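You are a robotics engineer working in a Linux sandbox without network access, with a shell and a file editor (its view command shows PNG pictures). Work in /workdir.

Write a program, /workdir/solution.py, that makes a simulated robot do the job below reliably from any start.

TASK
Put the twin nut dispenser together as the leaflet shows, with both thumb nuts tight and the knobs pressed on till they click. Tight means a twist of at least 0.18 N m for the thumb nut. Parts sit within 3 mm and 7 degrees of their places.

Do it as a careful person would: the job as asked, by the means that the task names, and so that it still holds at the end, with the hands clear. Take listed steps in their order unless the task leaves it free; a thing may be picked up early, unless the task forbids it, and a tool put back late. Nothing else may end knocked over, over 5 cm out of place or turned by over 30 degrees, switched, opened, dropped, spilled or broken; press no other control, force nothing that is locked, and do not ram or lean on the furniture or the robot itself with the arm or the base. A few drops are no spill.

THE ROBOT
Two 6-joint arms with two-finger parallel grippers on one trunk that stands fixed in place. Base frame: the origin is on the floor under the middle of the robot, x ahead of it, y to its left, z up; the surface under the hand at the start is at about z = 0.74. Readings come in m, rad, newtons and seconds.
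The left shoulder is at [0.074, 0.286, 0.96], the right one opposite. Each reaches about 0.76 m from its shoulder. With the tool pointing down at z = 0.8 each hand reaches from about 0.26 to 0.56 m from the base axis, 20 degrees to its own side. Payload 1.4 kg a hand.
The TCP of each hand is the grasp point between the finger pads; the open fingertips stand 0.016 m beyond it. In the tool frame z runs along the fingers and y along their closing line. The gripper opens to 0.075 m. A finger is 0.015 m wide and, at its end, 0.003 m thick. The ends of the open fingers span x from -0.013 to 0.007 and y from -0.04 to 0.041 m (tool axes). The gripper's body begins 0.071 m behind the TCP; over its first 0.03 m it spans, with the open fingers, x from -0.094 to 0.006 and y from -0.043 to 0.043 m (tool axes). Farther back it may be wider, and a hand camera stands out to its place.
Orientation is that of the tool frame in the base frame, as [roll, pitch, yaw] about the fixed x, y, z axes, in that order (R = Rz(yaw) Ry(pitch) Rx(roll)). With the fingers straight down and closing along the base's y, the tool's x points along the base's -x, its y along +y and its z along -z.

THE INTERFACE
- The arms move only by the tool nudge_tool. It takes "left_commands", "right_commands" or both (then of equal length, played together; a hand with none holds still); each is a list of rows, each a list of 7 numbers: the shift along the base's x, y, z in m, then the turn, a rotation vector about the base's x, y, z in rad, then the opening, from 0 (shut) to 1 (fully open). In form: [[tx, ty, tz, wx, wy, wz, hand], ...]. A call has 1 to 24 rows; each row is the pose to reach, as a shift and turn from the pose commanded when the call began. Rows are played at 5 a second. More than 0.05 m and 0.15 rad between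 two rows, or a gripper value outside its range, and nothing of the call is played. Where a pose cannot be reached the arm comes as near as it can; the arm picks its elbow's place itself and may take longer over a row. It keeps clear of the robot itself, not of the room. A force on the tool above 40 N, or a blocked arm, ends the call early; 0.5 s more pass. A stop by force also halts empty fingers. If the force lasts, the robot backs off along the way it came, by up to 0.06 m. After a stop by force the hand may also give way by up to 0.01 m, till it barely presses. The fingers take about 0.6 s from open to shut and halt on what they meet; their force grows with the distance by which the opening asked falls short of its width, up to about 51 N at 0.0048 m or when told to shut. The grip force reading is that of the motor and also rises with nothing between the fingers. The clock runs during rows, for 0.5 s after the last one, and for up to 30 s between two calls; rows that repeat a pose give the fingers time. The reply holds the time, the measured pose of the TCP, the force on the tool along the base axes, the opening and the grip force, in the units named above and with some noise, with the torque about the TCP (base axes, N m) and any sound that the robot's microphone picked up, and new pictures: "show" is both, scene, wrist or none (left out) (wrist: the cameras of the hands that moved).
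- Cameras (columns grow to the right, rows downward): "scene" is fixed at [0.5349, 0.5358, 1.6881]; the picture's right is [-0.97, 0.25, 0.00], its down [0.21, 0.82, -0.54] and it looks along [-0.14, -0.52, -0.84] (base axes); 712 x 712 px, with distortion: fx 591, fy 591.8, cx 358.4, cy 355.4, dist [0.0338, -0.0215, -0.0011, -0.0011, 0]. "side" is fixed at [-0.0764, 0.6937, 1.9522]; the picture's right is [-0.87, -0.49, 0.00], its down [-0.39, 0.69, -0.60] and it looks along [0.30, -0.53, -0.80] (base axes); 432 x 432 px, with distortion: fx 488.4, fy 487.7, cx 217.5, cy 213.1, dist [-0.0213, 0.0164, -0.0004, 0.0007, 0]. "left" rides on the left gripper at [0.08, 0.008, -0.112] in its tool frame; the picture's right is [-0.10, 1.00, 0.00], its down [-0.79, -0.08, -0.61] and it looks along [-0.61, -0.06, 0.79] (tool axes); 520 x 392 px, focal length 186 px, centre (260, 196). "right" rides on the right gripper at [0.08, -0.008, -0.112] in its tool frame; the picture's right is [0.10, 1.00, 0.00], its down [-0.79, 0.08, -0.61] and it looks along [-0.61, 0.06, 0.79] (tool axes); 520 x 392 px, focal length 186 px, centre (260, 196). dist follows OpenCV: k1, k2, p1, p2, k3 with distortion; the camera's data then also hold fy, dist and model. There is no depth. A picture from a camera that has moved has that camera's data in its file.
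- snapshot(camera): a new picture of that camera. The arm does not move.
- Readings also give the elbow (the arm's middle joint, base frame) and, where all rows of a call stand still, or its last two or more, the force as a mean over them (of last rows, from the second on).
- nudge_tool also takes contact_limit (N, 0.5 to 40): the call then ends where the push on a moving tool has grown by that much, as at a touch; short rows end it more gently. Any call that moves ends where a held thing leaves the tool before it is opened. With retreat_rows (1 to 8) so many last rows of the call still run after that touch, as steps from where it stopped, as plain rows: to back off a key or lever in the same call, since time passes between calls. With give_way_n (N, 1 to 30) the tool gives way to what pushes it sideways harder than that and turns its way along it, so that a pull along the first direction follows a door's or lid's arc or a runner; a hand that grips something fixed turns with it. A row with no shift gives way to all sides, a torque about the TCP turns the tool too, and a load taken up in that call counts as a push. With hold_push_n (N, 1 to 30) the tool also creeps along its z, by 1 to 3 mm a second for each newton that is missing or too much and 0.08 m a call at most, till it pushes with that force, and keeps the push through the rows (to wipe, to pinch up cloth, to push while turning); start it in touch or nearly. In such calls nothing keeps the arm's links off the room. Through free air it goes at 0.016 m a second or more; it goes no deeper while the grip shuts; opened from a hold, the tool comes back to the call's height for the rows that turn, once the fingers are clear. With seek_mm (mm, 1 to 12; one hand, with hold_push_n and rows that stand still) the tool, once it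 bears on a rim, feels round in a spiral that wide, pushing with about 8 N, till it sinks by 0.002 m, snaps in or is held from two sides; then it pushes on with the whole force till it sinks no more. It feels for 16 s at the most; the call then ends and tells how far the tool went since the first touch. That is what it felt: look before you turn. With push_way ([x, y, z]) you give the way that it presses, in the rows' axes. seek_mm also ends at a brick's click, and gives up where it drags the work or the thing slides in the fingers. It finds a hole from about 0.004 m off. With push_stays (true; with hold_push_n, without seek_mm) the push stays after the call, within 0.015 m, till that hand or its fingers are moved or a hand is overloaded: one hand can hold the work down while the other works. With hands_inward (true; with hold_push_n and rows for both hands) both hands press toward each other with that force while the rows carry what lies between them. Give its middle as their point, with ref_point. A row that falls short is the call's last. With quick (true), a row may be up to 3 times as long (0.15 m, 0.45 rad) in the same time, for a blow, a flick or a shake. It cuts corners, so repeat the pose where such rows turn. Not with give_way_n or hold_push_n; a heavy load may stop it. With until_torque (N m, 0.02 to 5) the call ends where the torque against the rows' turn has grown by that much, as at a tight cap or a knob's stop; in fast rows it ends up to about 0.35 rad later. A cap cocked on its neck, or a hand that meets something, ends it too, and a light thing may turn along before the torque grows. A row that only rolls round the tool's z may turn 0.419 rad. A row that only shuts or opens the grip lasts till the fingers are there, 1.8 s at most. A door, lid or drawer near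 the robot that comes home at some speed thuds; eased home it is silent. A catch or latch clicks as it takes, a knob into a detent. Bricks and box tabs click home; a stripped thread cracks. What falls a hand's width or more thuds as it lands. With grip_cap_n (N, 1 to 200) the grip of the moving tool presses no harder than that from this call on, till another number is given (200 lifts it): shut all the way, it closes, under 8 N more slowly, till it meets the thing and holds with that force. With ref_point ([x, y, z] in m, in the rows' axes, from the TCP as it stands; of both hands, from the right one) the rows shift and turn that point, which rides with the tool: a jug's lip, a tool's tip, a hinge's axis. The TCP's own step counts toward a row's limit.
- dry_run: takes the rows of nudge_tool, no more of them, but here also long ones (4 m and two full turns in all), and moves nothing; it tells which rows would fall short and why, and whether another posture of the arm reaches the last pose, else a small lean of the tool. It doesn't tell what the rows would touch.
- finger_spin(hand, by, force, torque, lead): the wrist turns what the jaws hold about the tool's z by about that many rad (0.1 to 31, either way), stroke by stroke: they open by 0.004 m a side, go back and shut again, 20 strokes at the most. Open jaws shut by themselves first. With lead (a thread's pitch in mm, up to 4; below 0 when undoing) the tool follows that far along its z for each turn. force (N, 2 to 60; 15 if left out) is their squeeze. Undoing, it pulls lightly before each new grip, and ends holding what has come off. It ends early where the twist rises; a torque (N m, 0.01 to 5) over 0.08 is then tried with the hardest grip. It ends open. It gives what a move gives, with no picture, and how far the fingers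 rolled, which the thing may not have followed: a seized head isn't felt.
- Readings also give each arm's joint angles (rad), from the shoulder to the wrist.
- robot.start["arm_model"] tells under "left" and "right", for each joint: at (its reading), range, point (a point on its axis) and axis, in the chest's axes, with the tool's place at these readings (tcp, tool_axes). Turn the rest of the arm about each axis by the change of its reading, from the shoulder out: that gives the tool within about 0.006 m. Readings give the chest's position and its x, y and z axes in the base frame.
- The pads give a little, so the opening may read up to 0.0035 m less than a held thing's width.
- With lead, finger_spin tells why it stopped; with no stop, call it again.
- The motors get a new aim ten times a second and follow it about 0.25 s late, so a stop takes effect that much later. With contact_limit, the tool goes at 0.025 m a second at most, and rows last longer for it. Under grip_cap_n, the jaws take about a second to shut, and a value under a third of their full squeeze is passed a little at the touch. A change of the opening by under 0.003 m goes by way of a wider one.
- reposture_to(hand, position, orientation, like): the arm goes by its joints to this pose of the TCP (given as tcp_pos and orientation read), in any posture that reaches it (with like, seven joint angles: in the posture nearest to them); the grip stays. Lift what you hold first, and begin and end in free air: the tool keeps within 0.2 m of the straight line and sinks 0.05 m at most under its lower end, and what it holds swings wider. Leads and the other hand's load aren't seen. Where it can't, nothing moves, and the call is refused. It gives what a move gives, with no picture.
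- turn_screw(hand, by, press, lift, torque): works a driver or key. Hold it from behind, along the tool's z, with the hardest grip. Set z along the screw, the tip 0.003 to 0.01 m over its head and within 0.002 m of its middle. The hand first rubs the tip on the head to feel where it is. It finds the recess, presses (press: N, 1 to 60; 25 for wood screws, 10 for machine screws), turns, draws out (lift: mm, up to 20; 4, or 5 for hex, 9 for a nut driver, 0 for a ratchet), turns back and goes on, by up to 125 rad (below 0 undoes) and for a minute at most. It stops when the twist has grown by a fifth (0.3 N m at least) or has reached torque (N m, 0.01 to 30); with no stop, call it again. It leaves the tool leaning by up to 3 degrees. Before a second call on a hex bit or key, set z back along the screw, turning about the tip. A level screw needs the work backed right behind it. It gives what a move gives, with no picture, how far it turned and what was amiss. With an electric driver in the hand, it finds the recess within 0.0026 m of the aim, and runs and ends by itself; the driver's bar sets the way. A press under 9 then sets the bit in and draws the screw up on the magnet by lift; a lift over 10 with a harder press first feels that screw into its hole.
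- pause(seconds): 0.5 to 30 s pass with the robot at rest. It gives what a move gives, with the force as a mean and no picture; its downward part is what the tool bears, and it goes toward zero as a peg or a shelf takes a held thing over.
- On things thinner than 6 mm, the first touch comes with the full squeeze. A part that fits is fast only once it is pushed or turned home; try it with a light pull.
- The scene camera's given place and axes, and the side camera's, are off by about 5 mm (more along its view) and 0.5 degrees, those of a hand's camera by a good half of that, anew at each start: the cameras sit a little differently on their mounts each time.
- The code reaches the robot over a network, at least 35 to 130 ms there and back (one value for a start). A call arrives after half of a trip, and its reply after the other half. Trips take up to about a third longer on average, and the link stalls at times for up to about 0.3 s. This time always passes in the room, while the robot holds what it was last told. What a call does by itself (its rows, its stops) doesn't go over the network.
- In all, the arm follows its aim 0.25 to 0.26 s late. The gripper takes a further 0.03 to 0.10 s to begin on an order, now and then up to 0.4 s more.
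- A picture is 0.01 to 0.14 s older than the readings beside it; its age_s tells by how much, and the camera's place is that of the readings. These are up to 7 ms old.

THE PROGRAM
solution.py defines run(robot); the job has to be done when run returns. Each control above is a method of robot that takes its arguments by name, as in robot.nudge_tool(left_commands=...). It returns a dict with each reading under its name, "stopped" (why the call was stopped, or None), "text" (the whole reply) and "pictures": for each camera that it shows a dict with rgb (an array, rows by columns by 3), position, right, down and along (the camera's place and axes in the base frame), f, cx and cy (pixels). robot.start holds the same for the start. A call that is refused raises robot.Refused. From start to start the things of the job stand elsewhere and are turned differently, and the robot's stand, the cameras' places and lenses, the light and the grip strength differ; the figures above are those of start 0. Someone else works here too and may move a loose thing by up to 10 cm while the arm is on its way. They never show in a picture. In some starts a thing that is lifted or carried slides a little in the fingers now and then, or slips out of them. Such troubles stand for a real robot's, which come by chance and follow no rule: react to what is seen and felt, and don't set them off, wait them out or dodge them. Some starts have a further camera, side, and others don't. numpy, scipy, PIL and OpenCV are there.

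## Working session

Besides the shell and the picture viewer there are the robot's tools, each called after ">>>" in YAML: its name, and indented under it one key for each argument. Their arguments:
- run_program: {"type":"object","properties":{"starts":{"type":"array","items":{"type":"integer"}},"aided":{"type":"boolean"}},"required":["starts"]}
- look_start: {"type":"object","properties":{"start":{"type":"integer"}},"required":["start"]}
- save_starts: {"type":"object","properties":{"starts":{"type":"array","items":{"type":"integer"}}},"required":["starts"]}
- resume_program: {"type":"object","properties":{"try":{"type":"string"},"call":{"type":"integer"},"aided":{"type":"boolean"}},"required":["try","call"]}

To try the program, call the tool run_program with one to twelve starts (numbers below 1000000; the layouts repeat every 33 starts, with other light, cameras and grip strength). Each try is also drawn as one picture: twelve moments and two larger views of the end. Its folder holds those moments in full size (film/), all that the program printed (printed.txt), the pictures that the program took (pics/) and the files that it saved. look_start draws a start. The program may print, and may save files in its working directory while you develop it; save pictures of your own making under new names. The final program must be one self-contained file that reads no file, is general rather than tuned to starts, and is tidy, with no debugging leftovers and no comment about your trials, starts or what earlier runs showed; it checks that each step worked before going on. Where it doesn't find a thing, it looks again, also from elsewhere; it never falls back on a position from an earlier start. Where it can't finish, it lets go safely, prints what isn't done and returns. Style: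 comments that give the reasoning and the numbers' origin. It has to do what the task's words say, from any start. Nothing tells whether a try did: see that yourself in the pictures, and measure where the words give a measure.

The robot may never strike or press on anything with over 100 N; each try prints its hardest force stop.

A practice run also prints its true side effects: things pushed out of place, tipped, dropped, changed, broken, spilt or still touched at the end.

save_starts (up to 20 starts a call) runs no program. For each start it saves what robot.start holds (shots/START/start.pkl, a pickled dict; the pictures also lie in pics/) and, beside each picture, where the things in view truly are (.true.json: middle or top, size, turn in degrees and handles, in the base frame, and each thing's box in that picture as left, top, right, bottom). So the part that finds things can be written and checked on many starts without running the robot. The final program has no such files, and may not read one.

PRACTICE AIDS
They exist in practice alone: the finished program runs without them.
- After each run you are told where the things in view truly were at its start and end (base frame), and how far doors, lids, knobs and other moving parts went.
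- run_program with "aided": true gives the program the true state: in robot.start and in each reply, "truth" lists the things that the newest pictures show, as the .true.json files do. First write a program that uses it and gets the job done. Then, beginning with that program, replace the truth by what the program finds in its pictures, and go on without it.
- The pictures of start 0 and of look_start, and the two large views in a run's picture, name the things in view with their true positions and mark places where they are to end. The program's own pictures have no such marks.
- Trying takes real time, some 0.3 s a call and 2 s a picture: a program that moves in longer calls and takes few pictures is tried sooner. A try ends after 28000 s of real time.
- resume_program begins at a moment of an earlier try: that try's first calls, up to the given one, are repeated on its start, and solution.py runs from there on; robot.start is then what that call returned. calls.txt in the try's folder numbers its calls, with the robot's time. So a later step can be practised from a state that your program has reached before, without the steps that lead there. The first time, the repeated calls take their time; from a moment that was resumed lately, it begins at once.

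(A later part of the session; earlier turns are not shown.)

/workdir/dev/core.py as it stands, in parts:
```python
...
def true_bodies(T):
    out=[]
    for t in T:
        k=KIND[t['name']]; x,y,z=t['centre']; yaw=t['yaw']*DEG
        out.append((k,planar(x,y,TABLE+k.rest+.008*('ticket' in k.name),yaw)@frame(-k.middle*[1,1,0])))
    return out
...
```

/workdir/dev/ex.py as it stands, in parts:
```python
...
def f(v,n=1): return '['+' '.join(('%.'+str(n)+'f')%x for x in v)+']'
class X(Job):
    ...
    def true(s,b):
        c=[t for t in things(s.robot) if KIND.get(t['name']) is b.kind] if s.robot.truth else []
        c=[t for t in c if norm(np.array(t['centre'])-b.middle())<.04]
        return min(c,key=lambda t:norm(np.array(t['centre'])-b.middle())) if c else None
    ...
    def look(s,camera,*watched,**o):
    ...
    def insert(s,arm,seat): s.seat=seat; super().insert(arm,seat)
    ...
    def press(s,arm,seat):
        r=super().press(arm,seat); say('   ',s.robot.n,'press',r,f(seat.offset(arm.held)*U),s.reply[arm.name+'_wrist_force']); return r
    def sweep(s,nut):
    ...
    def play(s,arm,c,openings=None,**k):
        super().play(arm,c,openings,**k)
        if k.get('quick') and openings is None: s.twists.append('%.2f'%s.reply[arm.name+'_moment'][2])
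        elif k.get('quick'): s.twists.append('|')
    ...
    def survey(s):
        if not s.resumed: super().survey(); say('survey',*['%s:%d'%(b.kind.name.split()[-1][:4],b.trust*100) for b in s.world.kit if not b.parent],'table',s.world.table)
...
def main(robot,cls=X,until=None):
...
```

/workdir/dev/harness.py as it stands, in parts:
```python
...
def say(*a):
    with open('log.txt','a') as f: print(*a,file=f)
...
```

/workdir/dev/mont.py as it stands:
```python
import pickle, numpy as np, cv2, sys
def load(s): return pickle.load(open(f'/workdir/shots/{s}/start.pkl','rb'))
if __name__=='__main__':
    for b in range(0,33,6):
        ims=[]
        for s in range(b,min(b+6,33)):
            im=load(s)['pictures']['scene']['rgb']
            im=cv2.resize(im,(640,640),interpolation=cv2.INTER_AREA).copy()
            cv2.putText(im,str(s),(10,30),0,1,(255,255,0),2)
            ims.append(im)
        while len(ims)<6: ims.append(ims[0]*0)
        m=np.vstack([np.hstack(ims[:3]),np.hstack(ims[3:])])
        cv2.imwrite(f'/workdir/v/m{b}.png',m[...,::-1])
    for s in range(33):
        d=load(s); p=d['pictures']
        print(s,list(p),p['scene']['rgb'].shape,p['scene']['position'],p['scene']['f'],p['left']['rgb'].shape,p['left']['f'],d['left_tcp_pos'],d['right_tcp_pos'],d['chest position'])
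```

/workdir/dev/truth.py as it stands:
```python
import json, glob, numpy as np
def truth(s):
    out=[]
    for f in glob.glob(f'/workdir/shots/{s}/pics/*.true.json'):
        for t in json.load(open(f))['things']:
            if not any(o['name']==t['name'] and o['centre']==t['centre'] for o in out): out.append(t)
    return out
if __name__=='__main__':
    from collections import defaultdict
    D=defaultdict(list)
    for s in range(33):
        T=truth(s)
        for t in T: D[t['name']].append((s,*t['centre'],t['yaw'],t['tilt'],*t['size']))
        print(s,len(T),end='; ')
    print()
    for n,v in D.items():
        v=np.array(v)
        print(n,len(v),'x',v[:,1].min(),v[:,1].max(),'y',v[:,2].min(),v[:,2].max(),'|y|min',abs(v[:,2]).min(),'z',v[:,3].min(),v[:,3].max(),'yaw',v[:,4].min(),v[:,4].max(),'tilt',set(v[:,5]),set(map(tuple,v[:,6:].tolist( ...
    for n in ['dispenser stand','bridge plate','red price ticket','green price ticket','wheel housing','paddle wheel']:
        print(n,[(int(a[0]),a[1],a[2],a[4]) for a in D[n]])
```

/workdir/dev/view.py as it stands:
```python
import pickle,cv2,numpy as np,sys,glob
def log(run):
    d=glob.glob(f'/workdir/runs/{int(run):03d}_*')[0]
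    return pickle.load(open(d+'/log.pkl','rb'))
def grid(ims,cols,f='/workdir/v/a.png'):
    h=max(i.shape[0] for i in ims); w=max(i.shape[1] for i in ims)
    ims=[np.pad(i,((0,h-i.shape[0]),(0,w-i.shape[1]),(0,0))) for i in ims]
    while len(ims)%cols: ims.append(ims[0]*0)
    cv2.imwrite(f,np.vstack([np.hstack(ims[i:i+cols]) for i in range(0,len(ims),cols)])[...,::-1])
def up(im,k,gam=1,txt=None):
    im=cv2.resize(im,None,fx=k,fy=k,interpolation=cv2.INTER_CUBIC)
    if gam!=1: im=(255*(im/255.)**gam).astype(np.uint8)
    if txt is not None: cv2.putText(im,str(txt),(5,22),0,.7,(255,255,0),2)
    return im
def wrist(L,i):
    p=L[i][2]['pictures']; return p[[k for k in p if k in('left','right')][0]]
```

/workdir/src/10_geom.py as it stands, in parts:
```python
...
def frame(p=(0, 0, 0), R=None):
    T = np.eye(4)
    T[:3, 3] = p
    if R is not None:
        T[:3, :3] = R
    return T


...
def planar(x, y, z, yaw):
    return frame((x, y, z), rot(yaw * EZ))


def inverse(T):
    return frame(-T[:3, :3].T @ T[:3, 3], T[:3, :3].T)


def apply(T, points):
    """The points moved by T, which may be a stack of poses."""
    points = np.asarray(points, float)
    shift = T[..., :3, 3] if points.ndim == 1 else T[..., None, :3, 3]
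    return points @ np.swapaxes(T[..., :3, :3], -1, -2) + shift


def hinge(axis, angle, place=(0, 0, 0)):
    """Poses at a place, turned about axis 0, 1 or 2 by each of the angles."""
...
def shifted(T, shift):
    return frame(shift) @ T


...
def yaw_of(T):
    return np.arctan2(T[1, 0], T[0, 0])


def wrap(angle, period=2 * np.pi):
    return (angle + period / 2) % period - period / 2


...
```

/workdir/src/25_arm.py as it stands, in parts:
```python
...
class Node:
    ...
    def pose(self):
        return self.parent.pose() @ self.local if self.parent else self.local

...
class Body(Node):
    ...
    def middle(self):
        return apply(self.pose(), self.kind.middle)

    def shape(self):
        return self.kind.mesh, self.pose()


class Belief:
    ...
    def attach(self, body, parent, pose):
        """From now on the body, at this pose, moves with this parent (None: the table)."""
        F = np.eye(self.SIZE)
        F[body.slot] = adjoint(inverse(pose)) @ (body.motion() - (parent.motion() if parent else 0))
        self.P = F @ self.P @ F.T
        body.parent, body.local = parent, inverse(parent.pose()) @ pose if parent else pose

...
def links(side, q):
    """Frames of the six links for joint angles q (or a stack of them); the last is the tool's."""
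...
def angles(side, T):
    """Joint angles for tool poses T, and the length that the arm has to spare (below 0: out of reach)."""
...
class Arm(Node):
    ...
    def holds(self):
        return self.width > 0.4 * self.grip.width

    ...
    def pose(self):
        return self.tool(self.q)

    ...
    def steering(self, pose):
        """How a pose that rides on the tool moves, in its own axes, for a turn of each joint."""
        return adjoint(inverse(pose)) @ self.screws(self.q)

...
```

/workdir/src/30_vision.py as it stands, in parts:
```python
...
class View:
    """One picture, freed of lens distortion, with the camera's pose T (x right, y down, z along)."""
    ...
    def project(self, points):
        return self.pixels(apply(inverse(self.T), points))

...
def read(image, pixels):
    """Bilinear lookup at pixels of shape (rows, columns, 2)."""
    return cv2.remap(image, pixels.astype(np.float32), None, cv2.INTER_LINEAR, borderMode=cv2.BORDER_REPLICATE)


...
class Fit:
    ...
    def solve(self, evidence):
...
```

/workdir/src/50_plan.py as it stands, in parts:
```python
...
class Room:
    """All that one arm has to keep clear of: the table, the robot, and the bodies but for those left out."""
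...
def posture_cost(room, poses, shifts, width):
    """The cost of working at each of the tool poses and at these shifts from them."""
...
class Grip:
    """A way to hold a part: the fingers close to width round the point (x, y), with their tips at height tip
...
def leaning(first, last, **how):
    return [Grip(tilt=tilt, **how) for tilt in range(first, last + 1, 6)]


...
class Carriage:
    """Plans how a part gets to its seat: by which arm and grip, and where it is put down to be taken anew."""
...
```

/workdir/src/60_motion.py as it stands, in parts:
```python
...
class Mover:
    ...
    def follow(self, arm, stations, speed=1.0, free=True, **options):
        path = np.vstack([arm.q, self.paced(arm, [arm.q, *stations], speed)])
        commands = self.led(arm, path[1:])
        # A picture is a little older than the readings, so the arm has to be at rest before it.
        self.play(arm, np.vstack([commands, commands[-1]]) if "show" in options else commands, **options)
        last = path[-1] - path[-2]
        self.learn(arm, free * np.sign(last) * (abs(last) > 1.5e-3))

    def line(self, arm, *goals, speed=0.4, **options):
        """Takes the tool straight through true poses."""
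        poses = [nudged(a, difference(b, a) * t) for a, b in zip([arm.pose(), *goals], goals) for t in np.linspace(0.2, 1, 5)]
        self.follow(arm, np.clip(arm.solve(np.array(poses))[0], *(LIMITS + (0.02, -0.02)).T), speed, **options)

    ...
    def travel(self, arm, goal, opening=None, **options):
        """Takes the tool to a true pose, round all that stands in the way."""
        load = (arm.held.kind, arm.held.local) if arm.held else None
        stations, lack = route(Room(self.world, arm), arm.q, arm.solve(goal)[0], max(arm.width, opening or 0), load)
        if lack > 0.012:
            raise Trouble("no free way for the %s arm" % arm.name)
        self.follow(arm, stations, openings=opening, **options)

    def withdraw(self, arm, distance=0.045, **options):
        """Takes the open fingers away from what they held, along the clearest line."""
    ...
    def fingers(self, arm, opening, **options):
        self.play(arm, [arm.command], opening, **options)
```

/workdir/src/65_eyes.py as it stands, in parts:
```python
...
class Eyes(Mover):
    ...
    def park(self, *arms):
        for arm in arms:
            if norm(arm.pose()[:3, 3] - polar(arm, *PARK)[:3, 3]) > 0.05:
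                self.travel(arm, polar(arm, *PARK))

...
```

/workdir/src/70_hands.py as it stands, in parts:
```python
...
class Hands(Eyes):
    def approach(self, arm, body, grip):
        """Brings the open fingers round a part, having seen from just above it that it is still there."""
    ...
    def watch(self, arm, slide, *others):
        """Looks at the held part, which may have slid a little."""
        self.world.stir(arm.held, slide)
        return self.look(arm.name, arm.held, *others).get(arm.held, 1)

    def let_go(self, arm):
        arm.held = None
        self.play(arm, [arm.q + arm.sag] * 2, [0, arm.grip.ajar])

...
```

View /workdir/v/a.png

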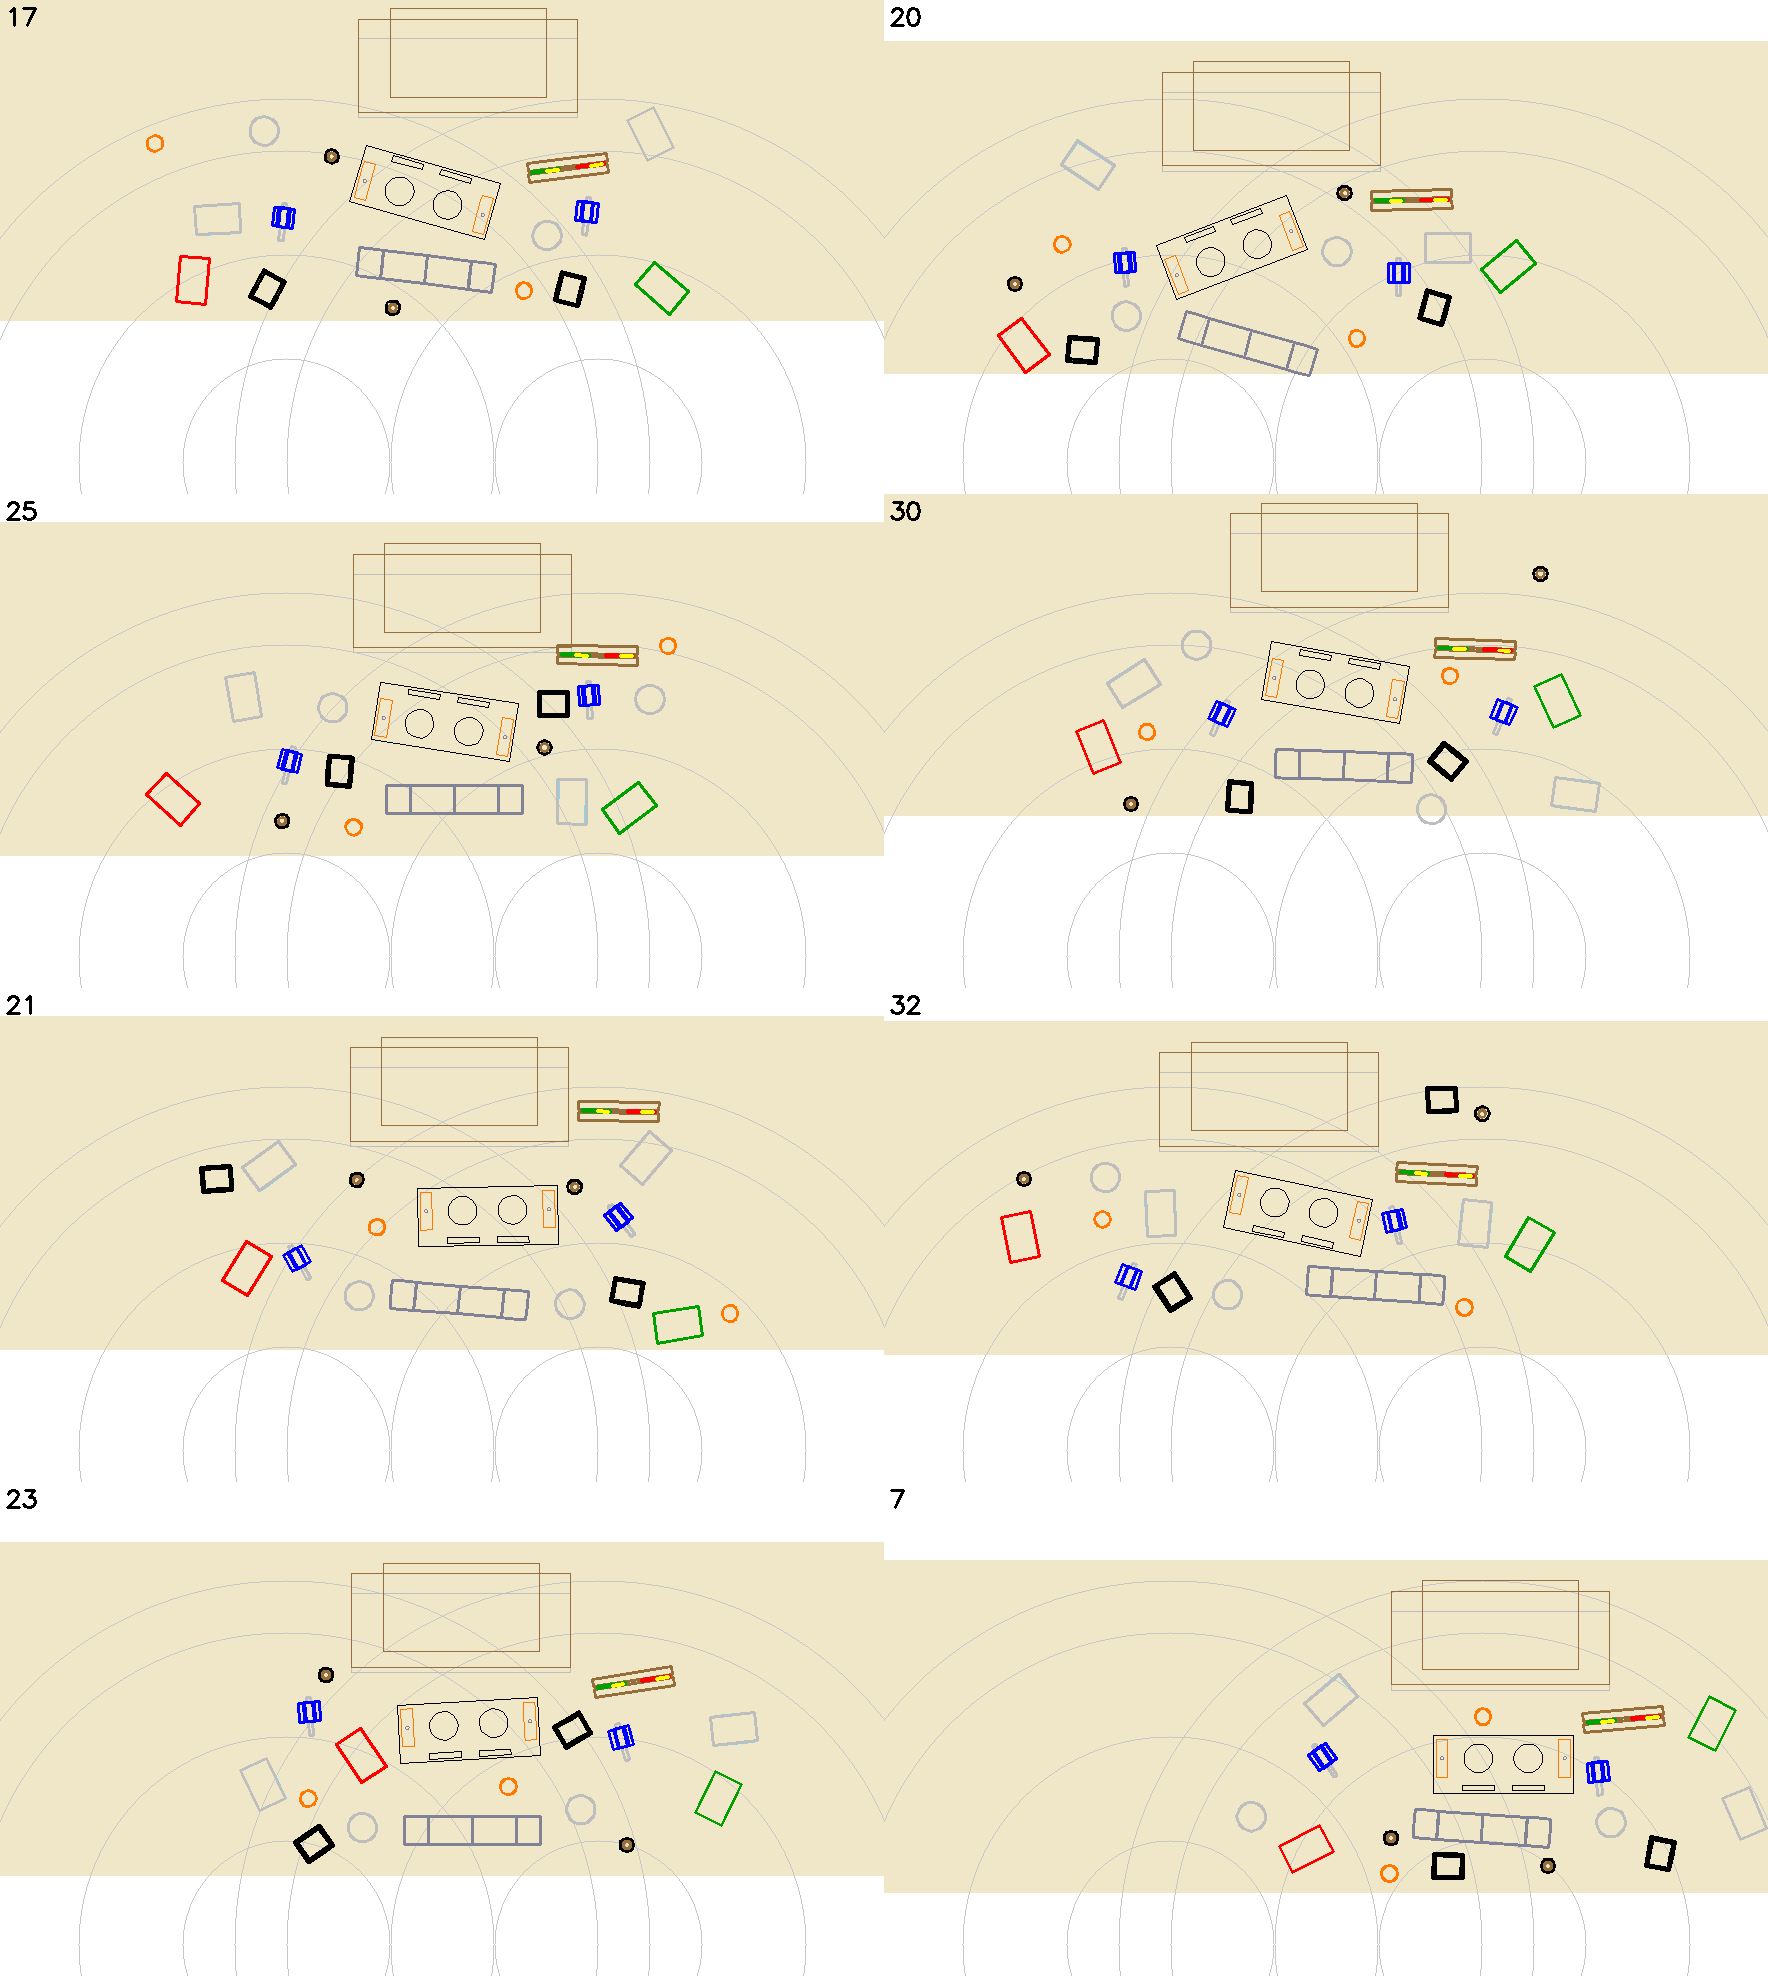

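```bash
cd /workdir/dev; python3 - <<'E'
from core import *
ims=[]
for s in 30,12,19,25:
    p=load(s)['pictures']['scene']; v=View(p); c=v.project(np.array([[.55,0,.76]]))[0].astype(int); k=int(v.f*.62)
    im=np.pad(v.rgb,((400,400),(400,400),(0,0)))[c[1]+400-int(k*.62):c[1]+400+int(k*.62),c[0]+400-k//1*3//4:c[0]+400+k*3//4]
    ims.append(up(im,900/im.shape[1],.8,s))
grid(ims,2)
E
```

```text
(no output)
```

View /workdir/v/a.png

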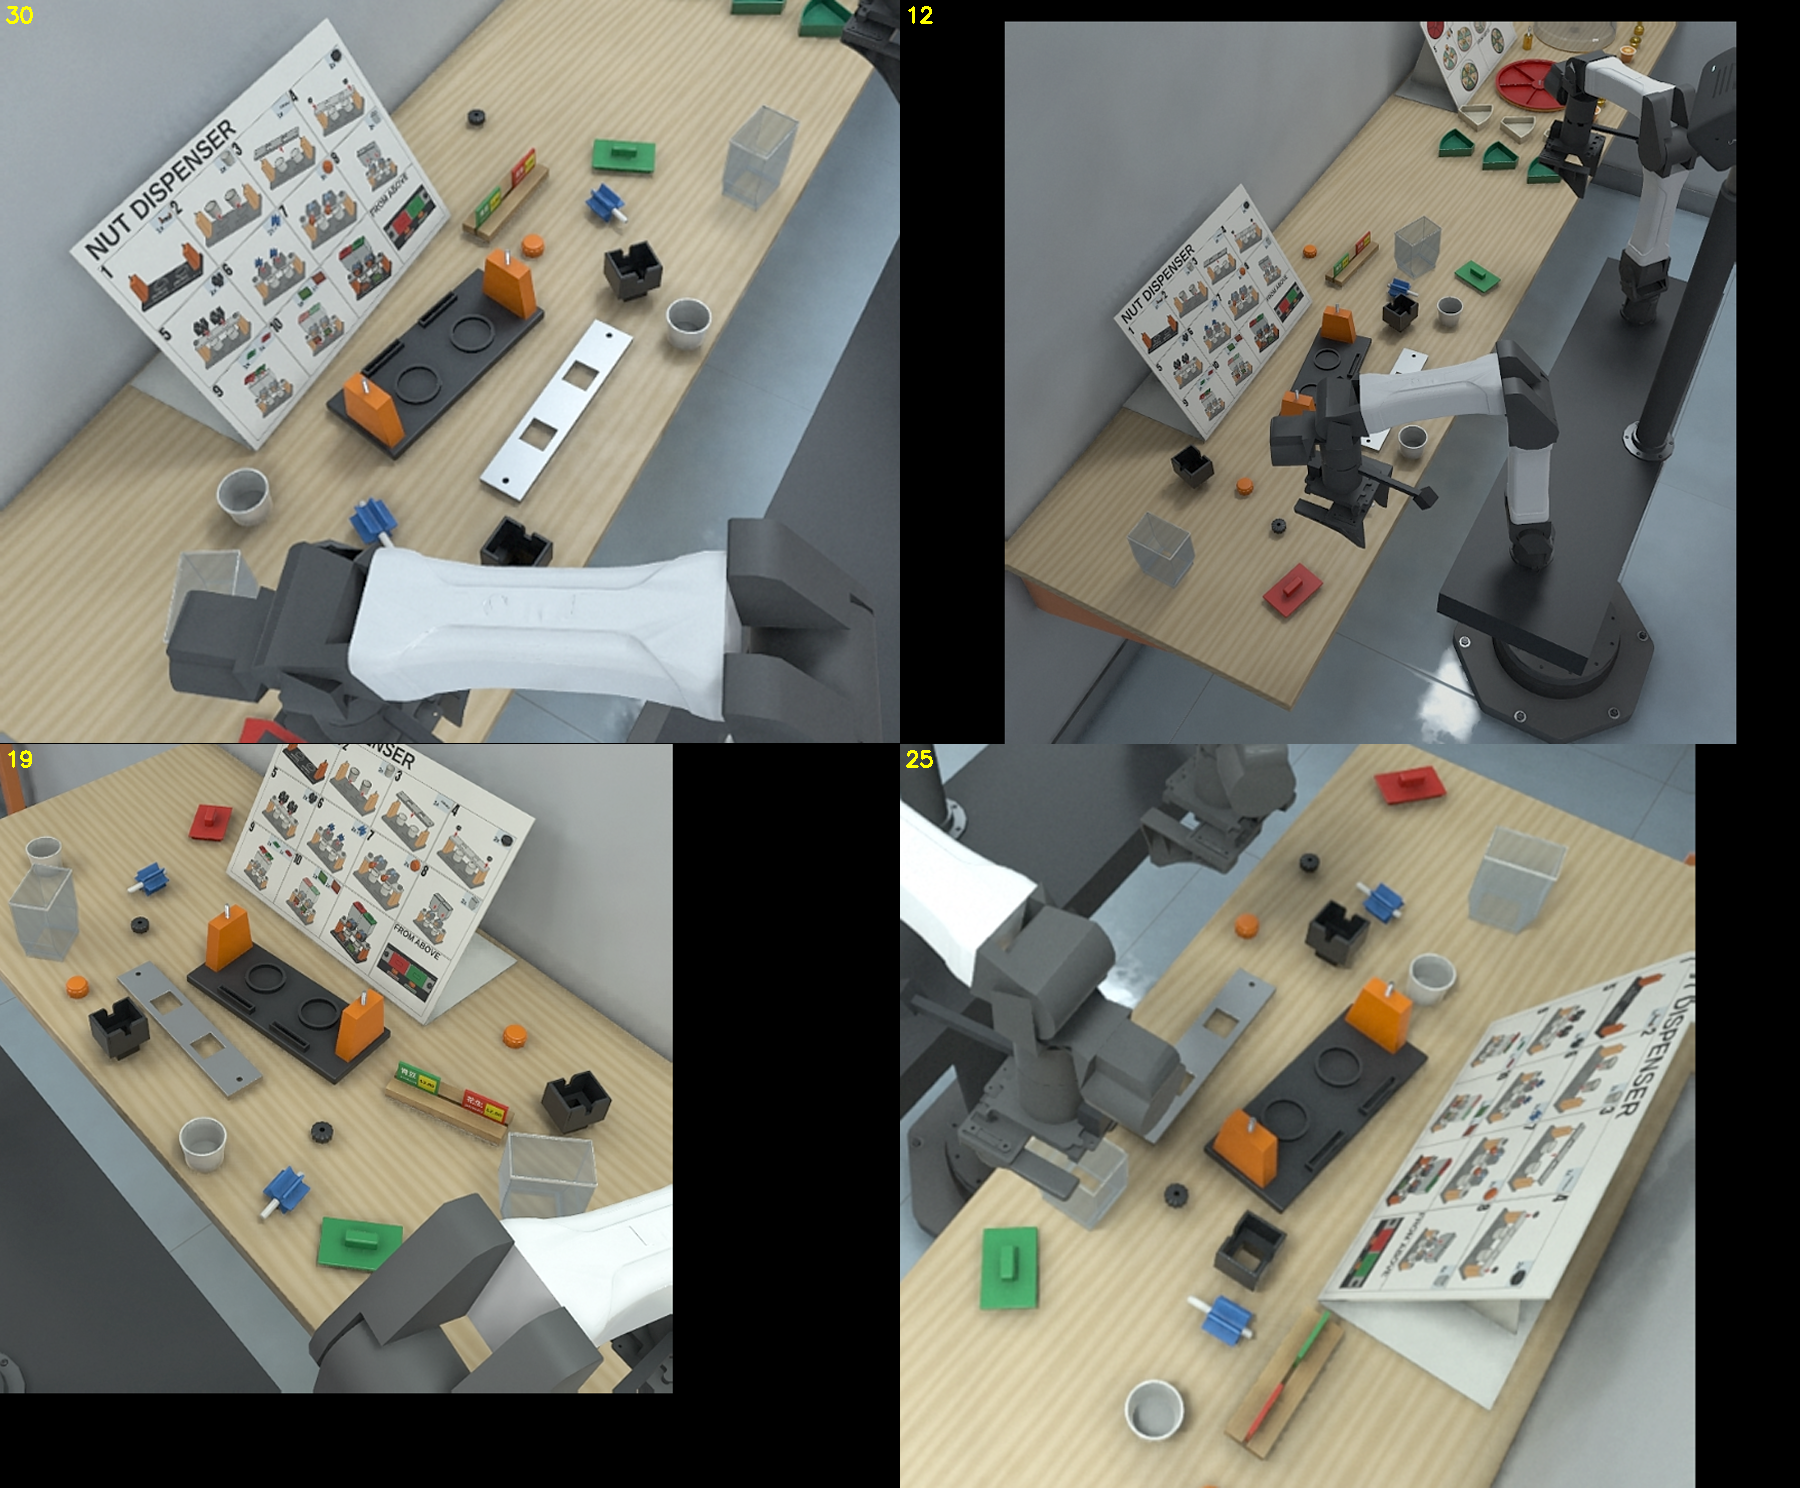

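```bash
cd /workdir/dev; cat > e25.py <<'E'
from ex import *
GRIPS[STAND]=[g for yaw in(90,-90) for g in leaning(0,30,tip=17,width=51,yaw=yaw,gap=9)]
HANDLING[STAND]=(200,1,1)
class E(X):
    def weigh(s,arm,txt):
        J=arm.steering(frame(arm.pose()[:3,3]))
        tau=(arm.command-arm.q-arm.sag)*STIFFNESS
        say(txt,'cmd-q-sag',f((arm.command-arm.q-arm.sag)*1e3),'Jz',f(J[2],3),'tau',f(tau,2),'F',s.reply[arm.name+'_wrist_force'],s.reply[arm.name+'_moment'],'z %.1f'%(arm.pose()[2,3]*1e3),'w %.1f'%(arm.width*1e3))
    def assemble(s):
        s.survey(); w=s.world; st=w.stand
        say('stand',f(st.pose()[:3,3],3),yaw_of(st.pose())/DEG,s.true(st))
        t=s.true(st)
        if t and abs(wrap(t['yaw']*DEG-yaw_of(st.pose())))>1: say('WRONG WAY'); w.lay(st,true_bodies([t])[0][1],4,2)
        # reposture test
        arm=w.arms['right']; s.park(*w.arms.values())
        for k in range(2):
            s.follow(arm,[arm.q+np.array([.1,.1,-.1,.1,.1,.1])*(1-2*k)],.4); s.weigh(arm,'free')
            T=links(arm.side,arm.command)[5]; q0=arm.q.copy()
            r=s.robot.reposture_to(hand='right',position=T[:3,3].tolist(),orientation=Rotation.from_matrix(T[:3,:3]).as_euler('xyz').tolist(),like=None) if k==0 else s.robot.reposture_to(hand='right',position=(T[:3,3]+[0,0,.02]).tolist(),orientation=Rotation.from_matrix(T[:3,:3]).as_euler('xyz').tolist())
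            say(r['text'][:400]); s.reply=r; w.read(r)
            if k: arm.command=angles(arm.side,shifted(T,.02*EZ))[0]
            say('moved',f((arm.q-q0)*1e3)); s.weigh(arm,'after reposture')
            for j in 1,-1: s.play(arm,[arm.command+j*np.array([.05,.05,-.05,.05,.05,.05])]*2); s.weigh(arm,'jog')
        # stand
        plan=Carriage(w,st,[]); k=(plan.taking+plan.own).argmin(); arm,grip=plan.holds[k]; say('stand grip',arm.name,grip.tilt,plan.taking[k])
        s.approach(arm,st,grip); s.weigh(arm,'open'); s.fingers(arm,0,grip_cap_n=200); s.weigh(arm,'shut')
        w.belief.attach(st,arm,st.pose()); arm.held,arm.grip=st,grip; q0=arm.q.copy(); T0=arm.pose(); J=arm.steering(frame(st.middle()))
        for W in 4,8,12,16:
            s.play(arm,[arm.solve(shifted(T0,.012*EZ))[0]+arm.sag+W*J[2]/STIFFNESS]*2,show='both'); s.weigh(arm,'W %d'%W); say('   ',s.true(st))
            if arm.pose()[2,3]-T0[2,3]>.015: break
        s.watch(arm,.5); s.look('scene')
        for dz in .06,.03,.06:
            s.play(arm,np.linspace(arm.command,arm.solve(shifted(T0,dz*EZ))[0]+arm.sag+W*J[2]/STIFFNESS,4)[[1,2,3,3]],show='both'); s.weigh(arm,'dz %.2f'%dz); say('   ',s.true(st))
        s.watch(arm,.5); s.look('scene')
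        arm.sag=arm.sag+(W-4)*J[2]/STIFFNESS; P=st.pose(); goal=frame(P[:3,3])@hinge(2,40*DEG*arm.side)@frame(R=P[:3,:3])
        s.line(arm,shifted(goal,.02*EZ)@inverse(st.local),speed=.3,show='both'); s.weigh(arm,'turned'); s.watch(arm,.5); s.look('scene'); say('   ',s.true(st))
        goal=planar(*goal[:2,3],TABLE,yaw_of(goal))
        s.line(arm,goal@inverse(st.local),speed=.2,free=False); arm.sag=arm.sag-(W-4)*J[2]/STIFFNESS
        s.play(arm,np.linspace(arm.command,arm.solve(goal@inverse(st.local))[0]+arm.sag,4)); s.weigh(arm,'down')
        s.let_go(arm); w.lay(st,goal,5,3); s.withdraw(arm,show='both'); s.look(arm.name,st); s.look('scene')
        # rack
        arm=w.arms['right']; s.use(arm); g=Grip(tip=5,width=36,tilt=0,yaw=0,x=70)
        best=min(((posture_cost(Room(w,arm,[w.rack]),(w.rack.pose()@g.T)[None],[0*EZ],g.opening)[0],i,g) for i,g in enumerate([Grip(tip=3,width=16,tilt=t,yaw=90,x=x,y=-10,gap=4) for t in(24,30,36) for x in(0,)])))
        say('rack',best[0],best[2].tilt); T=w.rack.pose()@best[2].T
        s.travel(arm,shifted(T,.06*EZ),0.,show='wrist'); s.look(arm.name,*w.of(RED_TICKET))
        T=w.rack.pose()@at(0,-30,0)@best[2].T
        s.line(arm,shifted(T,.04*EZ),T)
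        for d in 15,30,45,60:
            s.line(arm,w.rack.pose()@at(0,-30+d,0)@best[2].T,speed=.15,free=False,show='both'); s.weigh(arm,'push %d'%d); say('   ',f(apply(inverse(w.rack.pose()),arm.pose()[:3,3])*1e3),s.true(w.of(RED_TICKET)[0]))
        s.line(arm,T,shifted(T,.08*EZ))
E
cat > ../solution.py <<'E'
import sys; sys.path.insert(0,'/workdir/dev')
from e25 import *
def run(robot): main(robot,E)
E
sed -i 's/,like=None)/)/' e25.py; python3 -c "import e25"
```

```text
(no output)
```

>>> run_program:
  starts: [25,17]
  aided: true

```text
start 25: the program ran to its end; ended at 67 s after 30 calls; force stops 0; side effects: none; picture: runs/025_start25/film.png
truly, at the start (base frame, m): dispenser stand middle [0.512, -0.006, 0.795], turned 81.0 degrees; bridge plate middle [0.362, -0.024, 0.745], turned -90.0 degrees; catch cup middle [0.539, 0.21, 0.761], turned -106.0 degrees; wheel housing middle [0.417, 0.197, 0.771], turned 176.0 degrees; paddle wheel middle [0.428, 0.295, 0.758], turned -104.0 degrees; hopper middle [0.56, 0.381, 0.794], turned 10.0 degrees; red hopper lid middle [0.363, 0.517, 0.754], turned -132.0 degrees; red price ticket middle [0.639, -0.342, 0.769], turned -91.0 degrees; catch cup middle [0.555, -0.4, 0.761], turned 0.0 degrees; wheel housing middle [0.546, -0.215, 0.771], turned -90.0 degrees; paddle wheel middle [0.554, -0.283, 0.758], turned -87.0 degrees; hopper middle [0.358, -0.25, 0.794], turned 179.0 degrees; green hopper lid middle [0.347, -0.36, 0.754], turned -53.0 degrees; green price ticket middle [0.641, -0.256, 0.769], turned -91.0 degrees; thumb nut middle [0.321, 0.307, 0.748], turned 20.0 degrees; wheel knob middle [0.309, 0.17, 0.749], turned -132.0 degrees
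truly, at the end (base frame, m): dispenser stand middle [0.506, -0.003, 0.795], turned 82.0 degrees; bridge plate middle [0.362, -0.024, 0.745], turned -90.0 degrees; catch cup middle [0.539, 0.21, 0.761], turned -106.0 degrees; wheel housing middle [0.417, 0.197, 0.771], turned 176.0 degrees; paddle wheel middle [0.428, 0.295, 0.758], turned -104.0 degrees; hopper middle [0.56, 0.381, 0.794], turned 10.0 degrees; red hopper lid middle [0.363, 0.517, 0.754], turned -132.0 degrees; red price ticket middle [0.639, -0.342, 0.769], turned -91.0 degrees; catch cup middle [0.555, -0.4, 0.761], turned 0.0 degrees; wheel housing middle [0.546, -0.215, 0.771], turned -90.0 degrees; paddle wheel middle [0.554, -0.283, 0.758], turned -87.0 degrees; hopper middle [0.358, -0.25, 0.794], turned 179.0 degrees; green hopper lid middle [0.347, -0.36, 0.754], turned -53.0 degrees; green price ticket middle [0.641, -0.256, 0.769], turned -91.0 degrees; thumb nut middle [0.321, 0.307, 0.748], turned 20.0 degrees; wheel knob middle [0.309, 0.17, 0.749], turned -132.0 degrees
FAILED stopped in row 4 (left hand): the held thing left the tool; the commanded pose is now the measured one | placed 0 | t 67 wall 94 cpu 15 MB 250 | []

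start 17: the program ran to its end; ended at 64 s after 30 calls; force stops 0; side effects: none; picture: runs/025_start17/film.png
truly, at the start (base frame, m): dispenser stand middle [0.58, 0.032, 0.795], turned 74.0 degrees; bridge plate middle [0.431, 0.031, 0.745], turned -97.0 degrees; catch cup middle [0.698, 0.342, 0.761], turned -81.0 degrees; wheel housing middle [0.394, 0.336, 0.771], turned 151.0 degrees; paddle wheel middle [0.523, 0.306, 0.758], turned -96.0 degrees; hopper middle [0.528, 0.431, 0.794], turned -87.0 degrees; red hopper lid middle [0.411, 0.479, 0.754], turned 175.0 degrees; red price ticket middle [0.632, -0.285, 0.769], turned -83.0 degrees; catch cup middle [0.497, -0.202, 0.761], turned 33.0 degrees; wheel housing middle [0.394, -0.246, 0.771], turned 166.0 degrees; paddle wheel middle [0.534, -0.278, 0.758], turned -96.0 degrees; hopper middle [0.692, -0.401, 0.794], turned 27.0 degrees; green hopper lid middle [0.396, -0.423, 0.754], turned -131.0 degrees; green price ticket middle [0.622, -0.2, 0.769], turned -83.0 degrees; thumb nut middle [0.649, 0.212, 0.748], turned -80.0 degrees; wheel knob middle [0.674, 0.552, 0.749], turned 67.0 degrees
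truly, at the end (base frame, m): dispenser stand middle [0.579, 0.032, 0.795], turned 75.0 degrees; bridge plate middle [0.431, 0.031, 0.745], turned -97.0 degrees; catch cup middle [0.698, 0.342, 0.761], turned -81.0 degrees; wheel housing middle [0.394, 0.336, 0.771], turned 151.0 degrees; paddle wheel middle [0.523, 0.306, 0.758], turned -96.0 degrees; hopper middle [0.528, 0.431, 0.794], turned -87.0 degrees; red hopper lid middle [0.411, 0.479, 0.754], turned 175.0 degrees; red price ticket middle [0.632, -0.285, 0.769], turned -83.0 degrees; catch cup middle [0.497, -0.202, 0.761], turned 33.0 degrees; wheel housing middle [0.394, -0.246, 0.771], turned 166.0 degrees; paddle wheel middle [0.534, -0.278, 0.758], turned -96.0 degrees; hopper middle [0.692, -0.401, 0.794], turned 27.0 degrees; green hopper lid middle [0.396, -0.423, 0.754], turned -131.0 degrees; green price ticket middle [0.622, -0.2, 0.769], turned -83.0 degrees; thumb nut middle [0.649, 0.212, 0.748], turned -80.0 degrees; wheel knob middle [0.674, 0.552, 0.749], turned 67.0 degrees
FAILED stopped in row 2 (left hand): the arm was blocked; the commanded pose is now the measured one | placed 0 | t 64 wall 92 cpu 14 MB 269 | ['27 stopped in row 4 (left hand): the held thing left the tool; ']
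```

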